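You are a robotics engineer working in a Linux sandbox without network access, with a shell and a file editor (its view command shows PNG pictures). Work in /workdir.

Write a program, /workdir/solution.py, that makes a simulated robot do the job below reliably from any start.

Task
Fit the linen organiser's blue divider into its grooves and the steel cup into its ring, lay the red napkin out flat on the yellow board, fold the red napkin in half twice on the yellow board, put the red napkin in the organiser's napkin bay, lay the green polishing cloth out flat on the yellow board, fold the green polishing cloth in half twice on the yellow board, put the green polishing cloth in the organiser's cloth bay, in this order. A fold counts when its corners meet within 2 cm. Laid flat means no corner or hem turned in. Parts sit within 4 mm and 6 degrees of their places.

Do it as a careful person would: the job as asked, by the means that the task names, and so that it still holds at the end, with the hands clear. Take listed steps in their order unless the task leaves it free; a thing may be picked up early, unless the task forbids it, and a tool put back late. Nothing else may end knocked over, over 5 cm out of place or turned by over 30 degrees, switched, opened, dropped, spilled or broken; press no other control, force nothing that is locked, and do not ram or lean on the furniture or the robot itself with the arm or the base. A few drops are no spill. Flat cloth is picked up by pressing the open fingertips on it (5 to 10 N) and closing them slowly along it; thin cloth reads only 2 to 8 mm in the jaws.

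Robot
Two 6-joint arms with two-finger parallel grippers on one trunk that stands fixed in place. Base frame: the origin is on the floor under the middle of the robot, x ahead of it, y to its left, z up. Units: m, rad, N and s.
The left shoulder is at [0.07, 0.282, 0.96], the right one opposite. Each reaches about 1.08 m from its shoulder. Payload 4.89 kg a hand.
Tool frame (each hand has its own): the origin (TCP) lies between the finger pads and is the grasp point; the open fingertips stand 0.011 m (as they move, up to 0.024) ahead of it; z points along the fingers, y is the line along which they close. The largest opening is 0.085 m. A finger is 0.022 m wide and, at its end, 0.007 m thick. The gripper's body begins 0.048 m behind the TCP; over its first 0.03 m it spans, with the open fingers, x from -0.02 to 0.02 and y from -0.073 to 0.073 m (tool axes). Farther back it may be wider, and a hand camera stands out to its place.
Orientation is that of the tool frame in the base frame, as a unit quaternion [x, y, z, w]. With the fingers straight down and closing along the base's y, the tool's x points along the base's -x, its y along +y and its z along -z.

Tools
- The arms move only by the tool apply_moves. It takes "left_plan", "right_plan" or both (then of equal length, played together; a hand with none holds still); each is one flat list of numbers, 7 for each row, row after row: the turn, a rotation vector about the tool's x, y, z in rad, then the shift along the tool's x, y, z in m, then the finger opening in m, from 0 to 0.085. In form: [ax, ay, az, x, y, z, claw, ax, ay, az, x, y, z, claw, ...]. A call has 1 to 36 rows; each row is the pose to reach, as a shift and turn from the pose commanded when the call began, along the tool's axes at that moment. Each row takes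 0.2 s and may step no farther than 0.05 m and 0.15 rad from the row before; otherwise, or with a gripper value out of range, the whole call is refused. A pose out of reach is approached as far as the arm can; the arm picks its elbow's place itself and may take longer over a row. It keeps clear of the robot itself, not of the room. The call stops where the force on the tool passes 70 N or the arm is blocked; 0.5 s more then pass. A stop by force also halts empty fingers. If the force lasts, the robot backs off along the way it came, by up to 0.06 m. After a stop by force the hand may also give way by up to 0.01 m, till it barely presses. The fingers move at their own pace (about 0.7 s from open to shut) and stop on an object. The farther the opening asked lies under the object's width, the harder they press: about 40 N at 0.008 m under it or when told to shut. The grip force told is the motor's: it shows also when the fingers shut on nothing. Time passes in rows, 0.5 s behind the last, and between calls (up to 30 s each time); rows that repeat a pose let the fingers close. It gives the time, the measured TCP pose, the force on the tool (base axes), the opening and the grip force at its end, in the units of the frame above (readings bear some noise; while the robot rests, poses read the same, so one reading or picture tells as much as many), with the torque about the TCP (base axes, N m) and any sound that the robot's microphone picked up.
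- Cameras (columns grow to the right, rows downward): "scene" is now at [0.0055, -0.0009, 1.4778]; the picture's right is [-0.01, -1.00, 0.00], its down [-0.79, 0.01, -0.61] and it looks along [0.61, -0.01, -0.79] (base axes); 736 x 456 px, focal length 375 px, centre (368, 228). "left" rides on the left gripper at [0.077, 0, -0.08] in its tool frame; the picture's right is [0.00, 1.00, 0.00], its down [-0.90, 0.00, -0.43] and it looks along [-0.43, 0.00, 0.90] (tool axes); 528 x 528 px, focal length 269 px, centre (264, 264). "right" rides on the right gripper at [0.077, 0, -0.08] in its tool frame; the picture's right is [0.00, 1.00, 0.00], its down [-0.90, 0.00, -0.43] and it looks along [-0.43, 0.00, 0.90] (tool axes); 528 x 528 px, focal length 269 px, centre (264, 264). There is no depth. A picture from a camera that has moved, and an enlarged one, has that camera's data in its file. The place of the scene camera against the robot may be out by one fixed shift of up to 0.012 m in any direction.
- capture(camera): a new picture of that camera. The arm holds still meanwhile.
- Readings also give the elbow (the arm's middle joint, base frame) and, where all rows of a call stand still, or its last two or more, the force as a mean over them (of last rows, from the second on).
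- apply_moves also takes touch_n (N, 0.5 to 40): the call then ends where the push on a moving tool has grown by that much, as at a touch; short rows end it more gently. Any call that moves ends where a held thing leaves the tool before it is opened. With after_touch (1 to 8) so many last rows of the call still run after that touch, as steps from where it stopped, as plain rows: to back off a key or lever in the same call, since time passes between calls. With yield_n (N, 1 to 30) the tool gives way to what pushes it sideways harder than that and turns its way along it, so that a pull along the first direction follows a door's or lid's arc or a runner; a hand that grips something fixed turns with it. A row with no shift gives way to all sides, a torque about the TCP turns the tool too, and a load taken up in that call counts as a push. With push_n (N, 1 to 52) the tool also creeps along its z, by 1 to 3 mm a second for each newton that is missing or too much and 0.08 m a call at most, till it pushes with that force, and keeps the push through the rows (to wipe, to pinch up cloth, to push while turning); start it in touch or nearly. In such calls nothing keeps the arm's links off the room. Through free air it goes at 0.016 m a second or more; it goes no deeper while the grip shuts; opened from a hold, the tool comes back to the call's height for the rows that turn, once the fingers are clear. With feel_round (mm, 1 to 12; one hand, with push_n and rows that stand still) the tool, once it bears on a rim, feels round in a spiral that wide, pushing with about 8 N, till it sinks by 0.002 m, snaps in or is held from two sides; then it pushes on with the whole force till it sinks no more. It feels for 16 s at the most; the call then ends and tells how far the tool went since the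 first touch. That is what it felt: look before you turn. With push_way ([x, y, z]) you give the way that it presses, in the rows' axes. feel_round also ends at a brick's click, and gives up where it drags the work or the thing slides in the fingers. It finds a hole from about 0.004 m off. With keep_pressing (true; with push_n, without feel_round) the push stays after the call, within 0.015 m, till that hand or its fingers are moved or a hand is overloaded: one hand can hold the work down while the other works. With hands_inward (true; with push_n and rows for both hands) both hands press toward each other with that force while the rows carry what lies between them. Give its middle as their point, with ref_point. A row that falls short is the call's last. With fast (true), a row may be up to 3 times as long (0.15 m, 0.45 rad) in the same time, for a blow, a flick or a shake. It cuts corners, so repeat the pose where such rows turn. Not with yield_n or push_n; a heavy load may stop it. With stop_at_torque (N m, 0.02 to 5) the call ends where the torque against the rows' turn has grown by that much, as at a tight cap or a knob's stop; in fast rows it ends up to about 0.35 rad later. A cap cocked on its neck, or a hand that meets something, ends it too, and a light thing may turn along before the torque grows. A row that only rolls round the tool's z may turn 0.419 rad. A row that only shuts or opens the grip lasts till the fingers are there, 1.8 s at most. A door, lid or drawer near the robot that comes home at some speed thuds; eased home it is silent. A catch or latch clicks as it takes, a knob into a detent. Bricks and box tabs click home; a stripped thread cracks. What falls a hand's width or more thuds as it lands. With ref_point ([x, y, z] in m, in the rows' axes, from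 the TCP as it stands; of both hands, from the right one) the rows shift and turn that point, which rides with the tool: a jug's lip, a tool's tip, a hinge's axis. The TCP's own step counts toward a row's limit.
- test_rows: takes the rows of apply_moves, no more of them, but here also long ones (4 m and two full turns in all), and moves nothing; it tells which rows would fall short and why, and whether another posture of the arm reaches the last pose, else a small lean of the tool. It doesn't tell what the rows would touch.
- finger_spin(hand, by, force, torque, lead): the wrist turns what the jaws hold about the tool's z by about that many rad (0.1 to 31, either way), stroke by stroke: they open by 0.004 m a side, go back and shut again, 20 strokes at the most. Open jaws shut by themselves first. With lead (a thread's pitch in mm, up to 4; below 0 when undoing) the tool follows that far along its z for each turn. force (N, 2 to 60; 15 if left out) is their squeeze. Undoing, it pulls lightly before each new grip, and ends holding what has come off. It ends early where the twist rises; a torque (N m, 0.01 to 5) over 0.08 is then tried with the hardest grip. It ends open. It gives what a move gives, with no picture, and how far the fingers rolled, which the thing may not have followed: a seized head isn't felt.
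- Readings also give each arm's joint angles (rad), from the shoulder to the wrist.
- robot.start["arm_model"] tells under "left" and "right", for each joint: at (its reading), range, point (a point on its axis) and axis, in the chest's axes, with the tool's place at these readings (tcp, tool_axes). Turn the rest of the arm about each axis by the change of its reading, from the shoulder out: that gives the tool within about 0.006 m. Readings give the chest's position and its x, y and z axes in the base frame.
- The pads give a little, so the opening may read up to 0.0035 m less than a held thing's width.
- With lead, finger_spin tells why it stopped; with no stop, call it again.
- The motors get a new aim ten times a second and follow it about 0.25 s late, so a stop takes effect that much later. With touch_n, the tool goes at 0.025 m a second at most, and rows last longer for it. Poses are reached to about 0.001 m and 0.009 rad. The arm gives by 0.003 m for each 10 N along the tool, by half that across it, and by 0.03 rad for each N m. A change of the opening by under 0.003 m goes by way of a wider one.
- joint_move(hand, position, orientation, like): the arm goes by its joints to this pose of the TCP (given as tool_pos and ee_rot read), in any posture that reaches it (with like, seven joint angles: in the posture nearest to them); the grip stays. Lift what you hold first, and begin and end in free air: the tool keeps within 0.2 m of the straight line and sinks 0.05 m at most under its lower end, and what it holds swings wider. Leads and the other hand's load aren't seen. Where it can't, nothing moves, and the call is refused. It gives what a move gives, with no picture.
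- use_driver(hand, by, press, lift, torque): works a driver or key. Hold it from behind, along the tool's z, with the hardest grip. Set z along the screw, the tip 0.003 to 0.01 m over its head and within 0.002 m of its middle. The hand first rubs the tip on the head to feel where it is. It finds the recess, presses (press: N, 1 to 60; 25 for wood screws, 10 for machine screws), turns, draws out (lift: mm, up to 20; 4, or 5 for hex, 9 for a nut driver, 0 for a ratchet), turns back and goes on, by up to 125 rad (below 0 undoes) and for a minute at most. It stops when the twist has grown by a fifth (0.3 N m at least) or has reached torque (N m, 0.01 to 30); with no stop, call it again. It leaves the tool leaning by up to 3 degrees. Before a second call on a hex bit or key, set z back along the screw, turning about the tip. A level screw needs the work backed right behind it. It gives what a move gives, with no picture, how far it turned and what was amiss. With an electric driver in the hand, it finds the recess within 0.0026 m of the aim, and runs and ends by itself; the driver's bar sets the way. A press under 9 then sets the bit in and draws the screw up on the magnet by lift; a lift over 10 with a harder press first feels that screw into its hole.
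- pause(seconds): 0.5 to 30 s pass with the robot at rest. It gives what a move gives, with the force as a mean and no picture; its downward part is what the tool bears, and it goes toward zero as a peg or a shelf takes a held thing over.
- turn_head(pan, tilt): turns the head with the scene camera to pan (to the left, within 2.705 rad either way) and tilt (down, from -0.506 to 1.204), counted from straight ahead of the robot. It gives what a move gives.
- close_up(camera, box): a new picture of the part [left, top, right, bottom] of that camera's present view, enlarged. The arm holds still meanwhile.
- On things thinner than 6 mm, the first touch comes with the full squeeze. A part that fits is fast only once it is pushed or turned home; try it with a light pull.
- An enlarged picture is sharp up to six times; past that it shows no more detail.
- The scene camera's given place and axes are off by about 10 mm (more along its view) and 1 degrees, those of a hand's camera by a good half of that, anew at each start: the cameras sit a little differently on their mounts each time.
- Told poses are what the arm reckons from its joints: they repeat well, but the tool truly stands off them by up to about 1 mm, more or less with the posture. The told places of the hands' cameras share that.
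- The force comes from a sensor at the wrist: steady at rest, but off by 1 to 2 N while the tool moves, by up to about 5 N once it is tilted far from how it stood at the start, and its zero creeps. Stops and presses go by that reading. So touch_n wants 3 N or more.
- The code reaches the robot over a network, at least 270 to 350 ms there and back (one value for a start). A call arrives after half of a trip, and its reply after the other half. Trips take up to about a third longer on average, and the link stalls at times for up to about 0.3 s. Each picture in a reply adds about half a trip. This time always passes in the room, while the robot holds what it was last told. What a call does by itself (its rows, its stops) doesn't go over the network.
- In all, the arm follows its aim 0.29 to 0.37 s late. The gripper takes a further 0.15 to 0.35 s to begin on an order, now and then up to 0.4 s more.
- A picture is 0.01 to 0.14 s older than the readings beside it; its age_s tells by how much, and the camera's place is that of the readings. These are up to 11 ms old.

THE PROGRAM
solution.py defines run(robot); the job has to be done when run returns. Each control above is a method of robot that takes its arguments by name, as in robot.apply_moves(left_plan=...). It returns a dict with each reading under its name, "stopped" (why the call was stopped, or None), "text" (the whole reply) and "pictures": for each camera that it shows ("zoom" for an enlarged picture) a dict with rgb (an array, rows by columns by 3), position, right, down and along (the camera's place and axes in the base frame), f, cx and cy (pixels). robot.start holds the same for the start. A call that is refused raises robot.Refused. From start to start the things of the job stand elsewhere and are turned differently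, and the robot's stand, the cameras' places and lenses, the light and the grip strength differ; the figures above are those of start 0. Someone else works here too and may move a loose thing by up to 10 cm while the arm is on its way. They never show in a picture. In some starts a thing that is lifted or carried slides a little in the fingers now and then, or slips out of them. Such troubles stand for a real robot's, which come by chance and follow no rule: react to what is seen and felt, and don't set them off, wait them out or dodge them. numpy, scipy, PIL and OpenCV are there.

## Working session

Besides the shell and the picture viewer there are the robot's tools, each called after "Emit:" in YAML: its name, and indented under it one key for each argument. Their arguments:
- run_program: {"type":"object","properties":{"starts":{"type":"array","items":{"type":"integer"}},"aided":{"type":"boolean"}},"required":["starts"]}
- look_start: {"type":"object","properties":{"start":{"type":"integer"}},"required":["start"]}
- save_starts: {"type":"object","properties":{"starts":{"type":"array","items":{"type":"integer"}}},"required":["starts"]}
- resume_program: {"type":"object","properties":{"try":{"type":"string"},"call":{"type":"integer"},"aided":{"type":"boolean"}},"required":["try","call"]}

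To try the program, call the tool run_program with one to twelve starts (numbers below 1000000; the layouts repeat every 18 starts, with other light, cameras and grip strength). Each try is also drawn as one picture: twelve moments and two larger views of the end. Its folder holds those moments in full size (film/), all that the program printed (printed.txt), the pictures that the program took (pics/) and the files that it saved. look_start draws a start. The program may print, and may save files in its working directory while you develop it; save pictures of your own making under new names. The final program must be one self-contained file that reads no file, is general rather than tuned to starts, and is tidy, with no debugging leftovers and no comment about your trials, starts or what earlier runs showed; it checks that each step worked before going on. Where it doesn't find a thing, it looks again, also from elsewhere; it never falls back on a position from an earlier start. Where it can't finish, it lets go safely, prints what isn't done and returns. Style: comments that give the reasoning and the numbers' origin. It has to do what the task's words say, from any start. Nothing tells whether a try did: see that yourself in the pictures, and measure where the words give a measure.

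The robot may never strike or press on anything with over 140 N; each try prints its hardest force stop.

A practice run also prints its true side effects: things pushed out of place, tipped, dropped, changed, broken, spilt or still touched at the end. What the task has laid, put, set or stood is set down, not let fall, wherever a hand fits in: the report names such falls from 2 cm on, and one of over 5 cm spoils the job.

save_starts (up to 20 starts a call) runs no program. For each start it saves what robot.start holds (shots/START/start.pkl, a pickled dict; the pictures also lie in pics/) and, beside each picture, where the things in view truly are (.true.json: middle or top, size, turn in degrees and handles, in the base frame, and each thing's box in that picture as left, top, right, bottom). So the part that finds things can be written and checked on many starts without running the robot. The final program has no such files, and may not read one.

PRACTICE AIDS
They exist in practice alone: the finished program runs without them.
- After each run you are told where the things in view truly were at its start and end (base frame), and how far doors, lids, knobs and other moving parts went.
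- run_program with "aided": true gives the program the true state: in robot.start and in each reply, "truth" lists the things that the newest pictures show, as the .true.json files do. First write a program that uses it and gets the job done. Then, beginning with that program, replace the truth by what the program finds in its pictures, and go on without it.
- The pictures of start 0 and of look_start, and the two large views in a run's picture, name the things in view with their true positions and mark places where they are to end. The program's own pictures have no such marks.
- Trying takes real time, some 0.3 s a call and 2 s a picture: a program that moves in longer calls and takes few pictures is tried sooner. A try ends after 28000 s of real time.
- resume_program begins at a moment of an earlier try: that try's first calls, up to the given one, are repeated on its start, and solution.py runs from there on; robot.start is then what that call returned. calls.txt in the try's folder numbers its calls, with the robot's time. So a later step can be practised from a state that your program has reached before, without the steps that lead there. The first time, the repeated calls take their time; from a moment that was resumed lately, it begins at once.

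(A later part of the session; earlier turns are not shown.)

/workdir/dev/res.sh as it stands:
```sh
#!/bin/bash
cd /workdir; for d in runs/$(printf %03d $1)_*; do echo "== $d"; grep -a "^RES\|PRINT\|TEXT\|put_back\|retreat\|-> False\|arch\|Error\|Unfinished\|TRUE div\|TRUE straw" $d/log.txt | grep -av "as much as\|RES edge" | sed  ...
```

Emit:
run_program:
  starts: [163,164,167,168,169,170,171,173,176,177,178,179]
  aided: true

```text
start 163: the program ran to its end; ended at 902 s after 328 calls; force stops 0; side effects: none; picture: runs/062_start163/film.png
truly, at the start (base frame, m): divider middle [0.868, 0.121, 0.773], turned -44.0 degrees; straw cup middle [0.769, 0.215, 0.775], turned 140.0 degrees; red napkin middle [0.487, 0.099, 0.738], its own corners [[0.322, 0.108, 0.701], [0.502, -0.064, 0.709], [0.659, 0.104, 0.745], [0.476, 0.273, 0.741]], 96% lying open; yellow board top [0.721, -0.01, 0.744], turned -45.0 degrees; organiser's napkin bay top [0.87, -0.229, 0.745], turned -45.0 degrees; green polishing cloth middle [0.625, 0.293, 0.74], its own corners [[0.435, 0.277, 0.734], [0.632, 0.109, 0.747], [0.806, 0.306, 0.741], [0.618, 0.464, 0.711]], 100% lying open; organiser's cloth bay top [0.993, -0.106, 0.745], turned -45.0 degrees; divider rest middle [0.868, 0.121, 0.75], turned -44.0 degrees
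truly, at the end (base frame, m): divider middle [0.933, -0.168, 0.772], turned -45.0 degrees; straw cup middle [0.952, 0.018, 0.78], turned 150.0 degrees; red napkin middle [0.862, -0.232, 0.752], its own corners [[0.778, -0.23, 0.746], [0.785, -0.222, 0.748], [0.784, -0.237, 0.748], [0.784, -0.225, 0.746]], 25% lying open; yellow board top [0.721, -0.01, 0.744], turned -45.0 degrees; organiser's napkin bay top [0.87, -0.229, 0.745], turned -45.0 degrees; green polishing cloth middle [0.983, -0.121, 0.75], its own corners [[0.898, -0.128, 0.766], [0.898, -0.113, 0.751], [0.906, -0.122, 0.754], [0.899, -0.13, 0.755]], 28% lying open; organiser's cloth bay top [0.993, -0.106, 0.745], turned -45.0 degrees; linen organiser middle [0.911, -0.147, 0.757], turned -45.0 degrees

start 164: the program ran to its end; ended at 808 s after 299 calls; force stops 0; side effects: none; picture: runs/062_start164/film.png
truly, at the start (base frame, m): divider middle [0.832, 0.082, 0.773], turned -40.0 degrees; straw cup middle [0.745, 0.177, 0.775], turned 142.0 degrees; red napkin middle [0.439, 0.084, 0.739], its own corners [[0.259, 0.099, 0.727], [0.435, -0.075, 0.702], [0.61, 0.069, 0.748], [0.449, 0.258, 0.741]], 100% lying open; yellow board top [0.686, -0.045, 0.744], turned -45.0 degrees; organiser's napkin bay top [0.834, -0.264, 0.745], turned -45.0 degrees; green polishing cloth middle [0.578, 0.249, 0.739], its own corners [[0.409, 0.26, 0.698], [0.542, 0.069, 0.741], [0.756, 0.22, 0.741], [0.603, 0.429, 0.732]], 100% lying open; organiser's cloth bay top [0.957, -0.141, 0.745], turned -45.0 degrees; divider rest middle [0.832, 0.082, 0.75], turned -40.0 degrees
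truly, at the end (base frame, m): divider middle [0.897, -0.203, 0.772], turned -45.0 degrees; straw cup middle [0.916, -0.018, 0.78], turned 132.0 degrees; red napkin middle [0.83, -0.273, 0.75], its own corners [[0.754, -0.254, 0.746], [0.755, -0.251, 0.748], [0.76, -0.259, 0.751], [0.744, -0.279, 0.746]], 29% lying open; yellow board top [0.686, -0.045, 0.744], turned -45.0 degrees; organiser's napkin bay top [0.835, -0.265, 0.745], turned -45.0 degrees; green polishing cloth middle [0.95, -0.153, 0.753], its own corners [[0.865, -0.154, 0.752], [0.877, -0.126, 0.764], [0.878, -0.136, 0.772], [0.858, -0.16, 0.754]], 28% lying open; organiser's cloth bay top [0.958, -0.141, 0.745], turned -45.0 degrees; linen organiser middle [0.875, -0.182, 0.757], turned -45.0 degrees

start 167: the program ran to its end; ended at 868 s after 319 calls; force stops 0; side effects: none; picture: runs/062_start167/film.png
truly, at the start (base frame, m): divider middle [0.833, -0.058, 0.773], turned -44.0 degrees; straw cup middle [0.792, 0.057, 0.775], turned -61.0 degrees; red napkin middle [0.436, -0.057, 0.739], its own corners [[0.256, -0.037, 0.73], [0.433, -0.208, 0.694], [0.607, -0.079, 0.748], [0.452, 0.116, 0.741]], 100% lying open; yellow board top [0.686, -0.187, 0.744], turned -45.0 degrees; organiser's napkin bay top [0.834, -0.406, 0.745], turned -45.0 degrees; green polishing cloth middle [0.574, 0.106, 0.74], its own corners [[0.385, 0.086, 0.733], [0.585, -0.077, 0.747], [0.754, 0.123, 0.741], [0.567, 0.275, 0.708]], 100% lying open; organiser's cloth bay top [0.957, -0.283, 0.745], turned -45.0 degrees; linen organiser middle [0.875, -0.324, 0.757], turned -45.0 degrees
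truly, at the end (base frame, m): divider middle [0.896, -0.344, 0.772], turned -45.0 degrees; straw cup middle [0.917, -0.16, 0.78], turned -77.0 degrees; red napkin middle [0.829, -0.407, 0.752], its own corners [[0.751, -0.4, 0.763], [0.749, -0.401, 0.765], [0.749, -0.406, 0.77], [0.759, -0.405, 0.762]], 27% lying open; yellow board top [0.686, -0.187, 0.744], turned -45.0 degrees; organiser's napkin bay top [0.834, -0.406, 0.745], turned -45.0 degrees; green polishing cloth middle [0.952, -0.29, 0.751], its own corners [[0.864, -0.292, 0.747], [0.872, -0.275, 0.766], [0.876, -0.281, 0.768], [0.865, -0.308, 0.746]], 29% lying open; organiser's cloth bay top [0.958, -0.283, 0.745], turned -45.0 degrees; linen organiser middle [0.875, -0.324, 0.757], turned -45.0 degrees

start 168: the program ran to its end; ended at 573 s after 252 calls; force stops 0; side effects: none; picture: runs/062_start168/film.png
truly, at the start (base frame, m): divider middle [0.799, 0.198, 0.773], turned -44.0 degrees; straw cup middle [0.707, 0.283, 0.775], turned 127.0 degrees; red napkin middle [0.408, 0.184, 0.739], its own corners [[0.239, 0.186, 0.706], [0.419, 0.014, 0.717], [0.58, 0.193, 0.748], [0.394, 0.358, 0.74]], 100% lying open; yellow board top [0.651, 0.061, 0.744], turned -45.0 degrees; organiser's napkin bay top [0.799, -0.158, 0.745], turned -45.0 degrees; green polishing cloth middle [0.553, 0.373, 0.739], its own corners [[0.373, 0.362, 0.711], [0.542, 0.189, 0.743], [0.733, 0.37, 0.741], [0.561, 0.546, 0.715]], 99% lying open; organiser's cloth bay top [0.922, -0.035, 0.745], turned -45.0 degrees; linen organiser middle [0.84, -0.076, 0.757], turned -45.0 degrees; measure leaflet middle [0.885, 0.6, 0.873], turned 45.0 degrees; divider rest middle [0.799, 0.198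, 0.75], turned -44.0 degrees
truly, at the end (base frame, m): divider middle [0.86, -0.095, 0.772], turned -45.0 degrees; straw cup middle [0.665, 0.104, 0.769], turned 35.0 degrees; red napkin middle [0.408, 0.184, 0.739], its own corners [[0.239, 0.186, 0.706], [0.419, 0.014, 0.717], [0.58, 0.193, 0.748], [0.394, 0.358, 0.739]], 100% lying open; yellow board top [0.651, 0.061, 0.744], turned -45.0 degrees; organiser's napkin bay top [0.799, -0.158, 0.745], turned -45.0 degrees; green polishing cloth middle [0.552, 0.372, 0.739], its own corners [[0.373, 0.362, 0.711], [0.541, 0.188, 0.742], [0.733, 0.368, 0.741], [0.56, 0.547, 0.717]], 99% lying open; organiser's cloth bay top [0.923, -0.035, 0.745], turned -45.0 degrees; linen organiser middle [0.84, -0.076, 0.757], turned -45.0 degrees
Stopped: the cup would not go into its ring. Not done: fit the cup, lay out the red cloth, fold the red cloth, fold again the red cloth, put away the red cloth, lay out the green cloth, fold the green cloth, fold again the green cloth, put away the green cloth.

start 169: the program ran to its end; ended at 715 s after 277 calls; force stops 0; side effects: none; picture: runs/062_start169/film.png
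truly, at the start (base frame, m): divider middle [0.829, -0.052, 0.773], turned -42.0 degrees; straw cup middle [0.739, 0.035, 0.775], turned 137.0 degrees; red napkin middle [0.437, -0.04, 0.739], its own corners [[0.266, -0.015, 0.711], [0.409, -0.199, 0.705], [0.606, -0.074, 0.749], [0.467, 0.133, 0.741]], 100% lying open; yellow board top [0.686, -0.187, 0.744], turned -45.0 degrees; organiser's napkin bay top [0.834, -0.406, 0.745], turned -45.0 degrees; green polishing cloth middle [0.591, 0.119, 0.74], its own corners [[0.413, 0.13, 0.707], [0.561, -0.063, 0.742], [0.771, 0.095, 0.741], [0.61, 0.292, 0.717]], 100% lying open; organiser's cloth bay top [0.957, -0.283, 0.745], turned -45.0 degrees; linen organiser middle [0.875, -0.324, 0.757], turned -45.0 degrees
truly, at the end (base frame, m): divider middle [0.896, -0.344, 0.772], turned -45.0 degrees; straw cup middle [0.916, -0.159, 0.78], turned 131.0 degrees; red napkin middle [0.831, -0.407, 0.748], its own corners [[0.745, -0.41, 0.747], [0.745, -0.406, 0.749], [0.751, -0.412, 0.75], [0.752, -0.407, 0.746]], 28% lying open; yellow board top [0.686, -0.187, 0.744], turned -45.0 degrees; organiser's napkin bay top [0.834, -0.406, 0.745], turned -45.0 degrees; green polishing cloth middle [0.693, -0.188, 0.745], its own corners [[0.505, -0.199, 0.745], [0.692, -0.369, 0.745], [0.871, -0.183, 0.745], [0.683, -0.007, 0.745]], 100% lying open; organiser's cloth bay top [0.957, -0.283, 0.745], turned -45.0 degrees; linen organiser middle [0.875, -0.324, 0.757], turned -45.0 degrees
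Stopped: the green cloth would not lie flat on the board. Not done: lay out the green cloth, fold the green cloth, fold again the green cloth, put away the green cloth.

start 170: the program ran to its end; ended at 614 s after 235 calls; force stops 0; side effects: none; picture: runs/062_start170/film.png
truly, at the start (base frame, m): divider middle [0.911, 0.092, 0.773], turned -51.0 degrees; straw cup middle [0.788, 0.189, 0.775], turned 136.0 degrees; red napkin middle [0.517, 0.116, 0.74], its own corners [[0.341, 0.119, 0.717], [0.5, -0.06, 0.739], [0.69, 0.106, 0.741], [0.527, 0.288, 0.729]], 100% lying open; yellow board top [0.757, -0.045, 0.744], turned -45.0 degrees; organiser's napkin bay top [0.905, -0.264, 0.745], turned -45.0 degrees; green polishing cloth middle [0.656, 0.266, 0.739], its own corners [[0.473, 0.259, 0.716], [0.647, 0.082, 0.742], [0.837, 0.263, 0.741], [0.666, 0.436, 0.71]], 100% lying open; organiser's cloth bay top [1.028, -0.141, 0.745], turned -45.0 degrees; measure leaflet middle [0.991, 0.494, 0.873], turned 45.0 degrees; divider rest middle [0.911, 0.092, 0.75], turned -51.0 degrees; linen organiser middle [0.946, -0.182, 0.757], turned -45.0 degrees; valve spring middle [1.039, 0.134, 0.763], turned 135.0 degrees
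truly, at the end (base frame, m): divider middle [0.967, -0.203, 0.772], turned -45.0 degrees; straw cup middle [0.988, -0.018, 0.78], turned 127.0 degrees; red napkin middle [0.681, -0.164, 0.747], its own corners [[0.601, -0.165, 0.737], [0.599, -0.162, 0.738], [0.595, -0.167, 0.737], [0.608, -0.168, 0.737]], 28% lying open; yellow board top [0.757, -0.045, 0.744], turned -45.0 degrees; organiser's napkin bay top [0.905, -0.264, 0.745], turned -45.0 degrees; green polishing cloth middle [0.707, 0.225, 0.742], its own corners [[0.525, 0.281, 0.741], [0.653, 0.057, 0.747], [0.876, 0.165, 0.741], [0.76, 0.398, 0.741]], 100% lying open; organiser's cloth bay top [1.028, -0.142, 0.745], turned -45.0 degrees; linen organiser middle [0.946, -0.182, 0.757], turned -45.0 degrees
Stopped: the red cloth's hem would not come to the table's edge. Not done: put away the red cloth, lay out the green cloth, fold the green cloth, fold again the green cloth, put away the green cloth.

start 171: the program ran to its end; ended at 850 s after 311 calls; force stops 0; side effects: none; picture: runs/062_start171/film.png
truly, at the start (base frame, m): divider middle [0.881, 0.128, 0.773], turned -49.0 degrees; straw cup middle [0.762, 0.244, 0.775], turned 134.0 degrees; red napkin middle [0.473, 0.136, 0.74], its own corners [[0.292, 0.144, 0.733], [0.462, -0.035, 0.721], [0.646, 0.126, 0.746], [0.481, 0.31, 0.736]], 100% lying open; yellow board top [0.721, -0.01, 0.744], turned -45.0 degrees; organiser's napkin bay top [0.87, -0.229, 0.745], turned -45.0 degrees; green polishing cloth middle [0.612, 0.293, 0.739], its own corners [[0.424, 0.276, 0.73], [0.62, 0.11, 0.745], [0.792, 0.307, 0.741], [0.611, 0.458, 0.703]], 99% lying open; organiser's cloth bay top [0.993, -0.106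, 0.745], turned -45.0 degrees; linen organiser middle [0.91, -0.147, 0.757], turned -45.0 degrees; divider rest middle [0.881, 0.128, 0.75], turned -49.0 degrees
truly, at the end (base frame, m): divider middle [0.933, -0.168, 0.772], turned -45.0 degrees; straw cup middle [0.951, 0.017, 0.78], turned 137.0 degrees; red napkin middle [0.862, -0.232, 0.751], its own corners [[0.781, -0.232, 0.746], [0.78, -0.228, 0.746], [0.782, -0.233, 0.749], [0.783, -0.254, 0.746]], 27% lying open; yellow board top [0.721, -0.01, 0.744], turned -45.0 degrees; organiser's napkin bay top [0.87, -0.229, 0.745], turned -45.0 degrees; green polishing cloth middle [0.989, -0.116, 0.749], its own corners [[0.898, -0.128, 0.748], [0.903, -0.114, 0.749], [0.91, -0.12, 0.751], [0.903, -0.127, 0.746]], 28% lying open; organiser's cloth bay top [0.993, -0.106, 0.745], turned -45.0 degrees; linen organiser middle [0.91, -0.147, 0.757], turned -45.0 degrees

start 173: the program ran to its end; ended at 804 s after 297 calls; force stops 0; side effects: none; picture: runs/062_start173/film.png
truly, at the start (base frame, m): divider middle [0.793, -0.017, 0.773], turned -44.0 degrees; straw cup middle [0.706, 0.089, 0.775], turned 134.0 degrees; red napkin middle [0.441, -0.019, 0.741], its own corners [[0.259, -0.011, 0.741], [0.426, -0.196, 0.739], [0.615, -0.029, 0.745], [0.447, 0.156, 0.741]], 100% lying open; yellow board top [0.651, -0.151, 0.744], turned -45.0 degrees; organiser's napkin bay top [0.799, -0.371, 0.745], turned -45.0 degrees; green polishing cloth middle [0.555, 0.155, 0.74], its own corners [[0.375, 0.159, 0.711], [0.534, -0.028, 0.742], [0.734, 0.139, 0.741], [0.565, 0.329, 0.718]], 100% lying open; organiser's cloth bay top [0.922, -0.247, 0.745], turned -45.0 degrees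; linen organiser middle [0.84, -0.288, 0.757], turned -45.0 degrees; divider rest middle [0.793, -0.017, 0.75], turned -44.0 degrees
truly, at the end (base frame, m): divider middle [0.862, -0.309, 0.772], turned -45.0 degrees; straw cup middle [0.881, -0.124, 0.78], turned 122.0 degrees; red napkin middle [0.794, -0.374, 0.749], its own corners [[0.709, -0.376, 0.747], [0.71, -0.371, 0.748], [0.715, -0.377, 0.749], [0.713, -0.374, 0.746]], 27% lying open; yellow board top [0.651, -0.151, 0.744], turned -45.0 degrees; organiser's napkin bay top [0.799, -0.37, 0.745], turned -45.0 degrees; green polishing cloth middle [0.916, -0.249, 0.749], its own corners [[0.824, -0.257, 0.748], [0.832, -0.239, 0.75], [0.838, -0.244, 0.752], [0.829, -0.258, 0.746]], 29% lying open; organiser's cloth bay top [0.922, -0.247, 0.745], turned -45.0 degrees; linen organiser middle [0.84, -0.288, 0.757], turned -45.0 degrees

start 176: the program ran to its end; ended at 425 s after 174 calls; force stops 0; side effects: none; picture: runs/062_start176/film.png
truly, at the start (base frame, m): divider middle [0.866, 0.052, 0.773], turned -47.0 degrees; straw cup middle [0.788, 0.214, 0.775], turned -17.0 degrees; red napkin middle [0.467, 0.05, 0.738], its own corners [[0.296, 0.069, 0.71], [0.47, -0.106, 0.698], [0.638, 0.038, 0.747], [0.473, 0.224, 0.74]], 98% lying open; yellow board top [0.721, -0.081, 0.744], turned -45.0 degrees; organiser's napkin bay top [0.87, -0.3, 0.745], turned -45.0 degrees; green polishing cloth middle [0.609, 0.184, 0.741], its own corners [[0.419, 0.199, 0.738], [0.585, 0.0, 0.746], [0.789, 0.166, 0.741], [0.623, 0.366, 0.741]], 100% lying open; organiser's cloth bay top [0.993, -0.177, 0.745], turned -45.0 degrees
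truly, at the end (base frame, m): divider middle [0.933, -0.238, 0.772], turned -45.0 degrees; straw cup middle [0.953, -0.053, 0.78], turned -27.0 degrees; red napkin middle [0.736, -0.069, 0.747], its own corners [[0.589, -0.039, 0.747], [0.725, -0.227, 0.745], [0.892, -0.055, 0.745], [0.67, 0.055, 0.745]], 77% lying open; yellow board top [0.721, -0.081, 0.744], turned -45.0 degrees; organiser's napkin bay top [0.87, -0.299, 0.745], turned -45.0 degrees; green polishing cloth middle [0.712, 0.086, 0.745], its own corners [[0.549, -0.007, 0.741], [0.794, -0.074, 0.747], [0.871, 0.155, 0.741], [0.627, 0.245, 0.741]], 98% lying open; organiser's cloth bay top [0.993, -0.176, 0.745], turned -45.0 degrees; linen organiser middle [0.911, -0.217, 0.757], turned -45.0 degrees
Stopped: the red cloth would not lie flat on the board. Not done: lay out the red cloth, fold the red cloth, fold again the red cloth, put away the red cloth, lay out the green cloth, fold the green cloth, fold again the green cloth, put away the green cloth.

start 177: the program ran to its end; ended at 648 s after 244 calls; force stops 0; side effects: none; picture: runs/062_start177/film.png
truly, at the start (base frame, m): divider middle [0.795, 0.131, 0.773], turned -45.0 degrees; straw cup middle [0.694, 0.227, 0.775], turned 135.0 degrees; red napkin middle [0.384, 0.131, 0.737], its own corners [[0.214, 0.138, 0.705], [0.395, -0.032, 0.708], [0.556, 0.133, 0.741], [0.382, 0.298, 0.719]], 96% lying open; yellow board top [0.651, -0.01, 0.744], turned -45.0 degrees; organiser's napkin bay top [0.799, -0.229, 0.745], turned -45.0 degrees; green polishing cloth middle [0.533, 0.282, 0.739], its own corners [[0.35, 0.28, 0.715], [0.519, 0.098, 0.742], [0.713, 0.275, 0.741], [0.541, 0.46, 0.722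]], 100% lying open; organiser's cloth bay top [0.922, -0.106, 0.745], turned -45.0 degrees
truly, at the end (base frame, m): divider middle [0.862, -0.168, 0.772], turned -45.0 degrees; straw cup middle [0.881, 0.017, 0.78], turned 142.0 degrees; red napkin middle [0.796, -0.234, 0.754], its own corners [[0.715, -0.236, 0.746], [0.721, -0.226, 0.748], [0.717, -0.239, 0.751], [0.729, -0.24, 0.746]], 27% lying open; yellow board top [0.651, -0.01, 0.744], turned -45.0 degrees; organiser's napkin bay top [0.799, -0.229, 0.745], turned -45.0 degrees; green polishing cloth middle [0.662, -0.013, 0.746], its own corners [[0.482, -0.036, 0.745], [0.632, -0.17, 0.745], [0.839, -0.015, 0.745], [0.652, 0.165, 0.745]], 94% lying open; organiser's cloth bay top [0.922, -0.106, 0.745], turned -45.0 degrees; linen organiser middle [0.84, -0.147, 0.757], turned -45.0 degrees
Stopped: the green cloth would not lie flat on the board. Not done: lay out the green cloth, fold the green cloth, fold again the green cloth, put away the green cloth.

start 178: the program ran to its end; ended at 387 s after 154 calls; force stops 0; side effects: none; picture: runs/062_start178/film.png
truly, at the start (base frame, m): divider middle [0.761, 0.025, 0.773], turned -43.0 degrees; straw cup middle [0.657, 0.113, 0.775], turned 131.0 degrees; red napkin middle [0.361, 0.035, 0.739], its own corners [[0.179, 0.032, 0.733], [0.358, -0.141, 0.731], [0.534, 0.035, 0.741], [0.358, 0.208, 0.73]], 100% lying open; yellow board top [0.615, -0.116, 0.744], turned -45.0 degrees; organiser's napkin bay top [0.764, -0.335, 0.745], turned -45.0 degrees; green polishing cloth middle [0.511, 0.171, 0.741], its own corners [[0.32, 0.162, 0.739], [0.511, -0.013, 0.747], [0.692, 0.177, 0.741], [0.503, 0.351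, 0.73]], 100% lying open; organiser's cloth bay top [0.887, -0.212, 0.745], turned -45.0 degrees; linen organiser middle [0.804, -0.253, 0.757], turned -45.0 degrees; divider rest middle [0.761, 0.025, 0.75], turned -43.0 degrees; valve spring middle [0.898, 0.064, 0.763], turned 135.0 degrees; measure leaflet middle [0.849, 0.423, 0.873], turned 45.0 degrees; plunger middle [0.955, 0.12, 0.777], turned 135.0 degrees
truly, at the end (base frame, m): divider middle [0.826, -0.274, 0.772], turned -45.0 degrees; straw cup middle [0.845, -0.089, 0.78], turned 118.0 degrees; red napkin middle [0.615, -0.117, 0.745], its own corners [[0.434, -0.123, 0.745], [0.615, -0.288, 0.745], [0.789, -0.112, 0.745], [0.603, 0.052, 0.745]], 100% lying open; yellow board top [0.615, -0.116, 0.744], turned -45.0 degrees; organiser's napkin bay top [0.764, -0.335, 0.745], turned -45.0 degrees; green polishing cloth middle [0.557, 0.134, 0.742], its own corners [[0.373, 0.179, 0.741], [0.511, -0.04, 0.745], [0.729, 0.084, 0.741], [0.601, 0.311, 0.741]], 100% lying open; organiser's cloth bay top [0.887, -0.212, 0.745], turned -45.0 degrees; linen organiser middle [0.804, -0.253, 0.757], turned -45.0 degrees
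Stopped: the red cloth would not lie flat on the board. Not done: lay out the red cloth, fold the red cloth, fold again the red cloth, put away the red cloth, lay out the green cloth, fold the green cloth, fold again the green cloth, put away the green cloth.

start 179: the program ran to its end; ended at 525 s after 205 calls; force stops 0; side effects: none; picture: runs/062_start179/film.png
truly, at the start (base frame, m): divider middle [0.798, 0.194, 0.773], turned -47.0 degrees; straw cup middle [0.711, 0.286, 0.775], turned 142.0 degrees; red napkin middle [0.392, 0.211, 0.739], its own corners [[0.22, 0.205, 0.712], [0.387, 0.042, 0.718], [0.565, 0.206, 0.741], [0.395, 0.385, 0.732]], 100% lying open; yellow board top [0.651, 0.061, 0.744], turned -45.0 degrees; organiser's napkin bay top [0.799, -0.158, 0.745], turned -45.0 degrees; green polishing cloth middle [0.551, 0.351, 0.741], its own corners [[0.361, 0.326, 0.742], [0.567, 0.167, 0.747], [0.73, 0.373, 0.741], [0.532, 0.524, 0.717]], 100% lying open; organiser's cloth bay top [0.922, -0.035, 0.745], turned -45.0 degrees; divider rest middle [0.798, 0.194, 0.75], turned -47.0 degrees; linen organiser middle [0.84, -0.076, 0.757], turned -45.0 degrees; measure leaflet middle [0.885, 0.6, 0.873], turned 45.0 degrees; valve spring middle [0.933, 0.24, 0.763], turned 135.0 degrees
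truly, at the end (base frame, m): divider middle [0.861, -0.097, 0.772], turned -45.0 degrees; straw cup middle [0.881, 0.087, 0.78], turned 132.0 degrees; red napkin middle [0.581, -0.054, 0.747], its own corners [[0.497, -0.052, 0.74], [0.497, -0.052, 0.741], [0.495, -0.059, 0.743], [0.503, -0.05, 0.74]], 29% lying open; yellow board top [0.651, 0.061, 0.744], turned -45.0 degrees; organiser's napkin bay top [0.799, -0.158, 0.745], turned -45.0 degrees; green polishing cloth middle [0.551, 0.351, 0.741], its own corners [[0.361, 0.326, 0.741], [0.567, 0.167, 0.748], [0.73, 0.373, 0.741], [0.532, 0.524, 0.718]], 100% lying open; organiser's cloth bay top [0.922, -0.035, 0.745], turned -45.0 degrees; linen organiser middle [0.84, -0.076, 0.757], turned -45.0 degrees
Stopped: the red cloth's hem would not come to the table's edge. Not done: put away the red cloth, lay out the green cloth, fold the green cloth, fold again the green cloth, put away the green cloth.
```

```bash
cd /workdir; dev/res.sh 62 130
```

```text
== runs/062_start163
TRUE divider [260.0,38.2,27.6] yaw -0.0 tilt 0
TRUE straw cup [142.1,183.3,35.6] yaw 15.0 tilt 0
RES parts c111
RES red flat c134 243 349 top 6
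RES red f1 c166 9 7 5,-8 2,6 top 16
RES red f2 c185 14 -5,1 7,1 -4,-7 2,5 top 34
RES red bay c215 15 -2,-4 -3,6 7,-5 -2,3 top 34
616 c229 arch [-152.0,147.0,0.0] -0.1223 -> None
RES gre flat c246 256 362 top 8
RES gre f1 c284 8 2 3,-7 -1,1 top 15
RES gre f2 c303 12 -7,-2 3,5 3,-1 0,-2 top 23
RES gre bay c327 21 2,-5 -9,6 3,5 4,-6 top 23
== runs/062_start164
TRUE divider [260.7,37.6,28.3] yaw 0.0 tilt 0
TRUE straw cup [143.3,181.8,36.3] yaw -3.0 tilt 0
RES parts c113
RES red flat c136 242 348 top 13
RES red f1 c162 7 2 1,-7 1,-1 top 16
RES red f2 c181 9 -2,1 -2,2 -2,-4 5,1 top 26
RES red bay c205 30 -4,5 -6,8 4,6 6,-19 top 20
554 c212 arch [-152.0,147.0,0.0] -0.1928 -> None
RES gre flat c229 254 363 top 8
RES gre f1 c255 11 8 6,-9 5,6 top 18
RES gre f2 c274 23 -11,-5 11,5 2,-1 -2,1 top 35
RES gre bay c298 40 4,-10 -7,18 0,12 3,-19 top 39
== runs/062_start167
c39 TEXT left: row 12 (row 12: joint 3 at its end (1 is at the shoulder); short by 0.01 m and 0.0 rad)
TRUE divider [259.3,37.4,28.0] yaw -0.0 tilt 0
TRUE straw cup [144.1,182.4,36.0] yaw -32.0 tilt 0
RES parts c91
RES red flat c115 245 348 top 4
RES red f1 c147 2 2 -1,-2 -1,1 top 15
RES red f2 c166 9 2,0 -1,2 -5,0 4,-2 top 31
RES red bay c196 13 -3,1 -4,-1 0,-4 6,4 top 30
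564 c210 arch [-152.0,147.0,0.0] -0.1027 -> None
c225 TEXT left: row 1 (row 1: joint 3 at its end (1 is at the shoulder); short by 0.022 m and 0.0 rad)
c226 TEXT right: row 7 (row 7: the arm would meet the other arm; short by 0.024 m and 0.0 rad)
c228 TEXT left: row 1 (row 1: the arm would meet the other arm; short by 0.028 m and 0.0 rad)
RES gre flat c235 254 361 top 11
c236 TEXT left: row 1 (row 1: the arm would meet the other arm; short by 0.024 m and 0.0 rad)
c237 TEXT right: row 2 (row 2: the arm would meet the other arm; short by 0.039 m and 0.017 rad)
c238 TEXT right: row 1 (row 1: the arm would meet the other arm; short by 0.037 m and 0.0 rad)
RES gre f1 c275 12 2 4,-11 1,1 top 18
RES gre f2 c294 17 -10,-3 5,5 5,0 0,-2 top 26
RES gre bay c318 39 -2,-6 -8,12 -1,10 10,-16 top 24
== runs/062_start168
TRUE divider [256.3,37.8,28.1] yaw 0.0 tilt 0
c78 TEXT stopped in row 15 (left hand): the held thing left the tool; the commanded pose is now the measured one
c80 TEXT stopped in row 1 (left hand): the held thing left the tool; the commanded pose is now the measured one
c94 TEXT right: row 3 (row 3: joint 3 at its end (1 is at the shoulder); short by 0.005 m and 0.0 rad)
PRINT Stopped: the cup would not go into its ring. Not done: fit the cup, lay out the red cloth, fold the red cloth, fold again th
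== runs/062_start169
c38 TEXT left: row 11 (row 11: joint 3 at its end (1 is at the shoulder); short by 0.011 m and 0.0 rad)
TRUE divider [260.4,38.4,28.5] yaw -0.1 tilt 0
c79 TEXT left: row 3 (row 3: joint 3 at its end (1 is at the shoulder); short by 0.01 m and 0.0 rad)
TRUE straw cup [143.9,183.5,36.5] yaw -4.1 tilt 0
RES parts c129
c144 TEXT left: row 2 (row 2: joint 3 at its end (1 is at the shoulder); short by 0.017 m and 0.0 rad)
c145 TEXT left: row 1 (row 1: joint 3 at its end (1 is at the shoulder); short by 0.011 m and 0.0 rad)
c146 TEXT right: row 7 (row 7: the arm would meet the other arm; short by 0.015 m and 0.0 rad)
RES red flat c169 238 342 top 13
RES red f1 c201 13 4 4,-13 1,-4 top 16
RES red f2 c220 14 -3,0 -4,2 -2,-2 10,1 top 25
RES red bay c250 9 -1,-3 -4,0 4,0 1,4 top 21
656 c258 arch [-152.0,147.0,0.0] -0.1341 -> None
c273 TEXT left: row 2 (row 2: joint 3 at its end (1 is at the shoulder); short by 0.011 m and 0.0 rad)
c274 TEXT right: row 7 (row 7: the arm would meet the other arm; short by 0.025 m and 0.0 rad)
RES gre flat c275 253 362 top 11
PRINT Stopped: the green cloth would not lie flat on the board. Not done: lay out the green cloth, fold the green cloth, fold agai
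== runs/062_start170
TRUE divider [258.7,37.3,28.0] yaw 0.0 tilt 0
TRUE straw cup [142.7,182.9,36.0] yaw -8.0 tilt 0
RES parts c109
313 c123 arch [-152.0,-147.0,0.0] 0.1498 -> None
332 c129 arch [-152.0,-147.0,0.0] 0.2695 -> None
RES red flat c152 245 344 top 4
RES red f1 c184 4 4 -3,-3 -4,0 top 15
RES red f2 c203 10 -2,-1 1,3 -1,3 2,-6 top 36
RES red bay c234 13 0,1 -4,1 -3,-5 7,3 top 32
PRINT Stopped: the red cloth's hem would not come to the table's edge. Not done: put away the red cloth, lay out the green cloth, 
== runs/062_start171
TRUE divider [260.7,37.5,28.2] yaw -0.1 tilt 0
TRUE straw cup [142.7,181.2,36.2] yaw 1.9 tilt 0
RES parts c112
315 c125 arch [-152.0,-147.0,0.0] 0.1619 -> None
RES red flat c148 245 346 top 6
RES red f1 c174 4 3 -3,-3 -3,0 top 15
RES red f2 c193 6 -1,1 0,3 -2,0 3,-3 top 34
RES red bay c217 26 -4,3 -7,5 -2,3 13,-11 top 32
RES gre flat c241 255 363 top 6
RES gre f1 c267 12 3 4,-11 3,0 top 19
RES gre f2 c286 10 -6,1 1,3 1,-4 4,0 top 23
RES gre bay c310 15 0,-8 -6,5 3,6 3,-4 top 25
== runs/062_start173
TRUE divider [260.3,36.8,28.0] yaw 0.0 tilt 0
TRUE straw cup [142.9,181.0,36.0] yaw -13.0 tilt 0
RES parts c111
RES red flat c134 246 350 top 5
RES red f1 c160 7 2 2,-6 1,1 top 15
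c174 TEXT the left forearm leant on something, up to 4 N
RES red f2 c179 13 -1,2 -2,1 -4,-5 6,2 top 25
RES red bay c209 8 -1,-3 -4,1 4,1 1,1 top 23
RES gre flat c227 252 362 top 8
RES gre f1 c253 10 3 1,-10 0,-3 top 17
RES gre f2 c272 13 -8,-1 2,4 5,-2 1,-1 top 23
RES gre bay c296 20 1,-10 -7,8 1,9 5,-7 top 23
== runs/062_start176
TRUE divider [260.7,38.6,28.4] yaw -0.0 tilt 0
TRUE straw cup [144.1,183.7,36.4] yaw 18.0 tilt 0
RES parts c115
RES red flat c173 124 287 top 27
PRINT Stopped: the red cloth would not lie flat on the board. Not done: lay out the red cloth, fold the red cloth, fold again the 
== runs/062_start177
TRUE divider [261.1,37.1,28.4] yaw 0.0 tilt 0
TRUE straw cup [143.7,181.4,36.4] yaw 7.0 tilt 0
RES parts c114
314 c127 arch [-152.0,-147.0,0.0] 0.1725 -> None
RES red flat c150 243 345 top 7
RES red f1 c176 2 5 1,-2 -1,4 top 15
RES red f2 c195 10 -1,2 3,0 -5,-4 2,2 top 34
RES red bay c219 16 -3,-4 -6,7 0,-5 9,3 top 30
RES gre flat c243 201 336 top 22
PRINT Stopped: the green cloth would not lie flat on the board. Not done: lay out the green cloth, fold the green cloth, fold agai
== runs/062_start178
TRUE divider [260.7,37.5,28.2] yaw -0.1 tilt 0
TRUE straw cup [143.5,181.9,36.2] yaw -17.1 tilt 0
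RES parts c111
304 c124 arch [-152.0,-147.0,0.0] 0.188 -> None
321 c130 arch [-152.0,-147.0,0.0] 0.3149 -> None
RES red flat c153 243 340 top 6
PRINT Stopped: the red cloth would not lie flat on the board. Not done: lay out the red cloth, fold the red cloth, fold again the 
== runs/062_start179
TRUE divider [260.6,37.4,27.9] yaw -0.0 tilt 0
TRUE straw cup [144.7,181.7,35.9] yaw -3.0 tilt 0
RES parts c91
260 c105 arch [-152.0,-147.0,0.0] 0.09947 -> None
RES red flat c128 243 345 top 5
RES red f1 c154 6 5 0,-6 -1,4 top 16
RES red f2 c173 11 -1,1 0,1 -4,0 5,-2 top 31
RES red bay c204 12 -2,0 -2,0 2,-6 1,6 top 29
PRINT Stopped: the red cloth's hem would not come to the table's edge. Not done: put away the red cloth, lay out the green cloth, 
```

```bash
cd /workdir; wc -l dev/src/*; cat dev/mk.sh
```

```text
   89 dev/src/a_head.py
  171 dev/src/b_motion.py
  190 dev/src/c_vision.py
  149 dev/src/d_eyes.py
  232 dev/src/e_parts.py
  312 dev/src/f_cloths.py
   33 dev/src/g_run.py
 1176 total
#!/bin/bash
cd /workdir/dev; cat src/[a-x]_*.py "$@" > ../solution.py; python3 -m py_compile ../solution.py && echo ok
```

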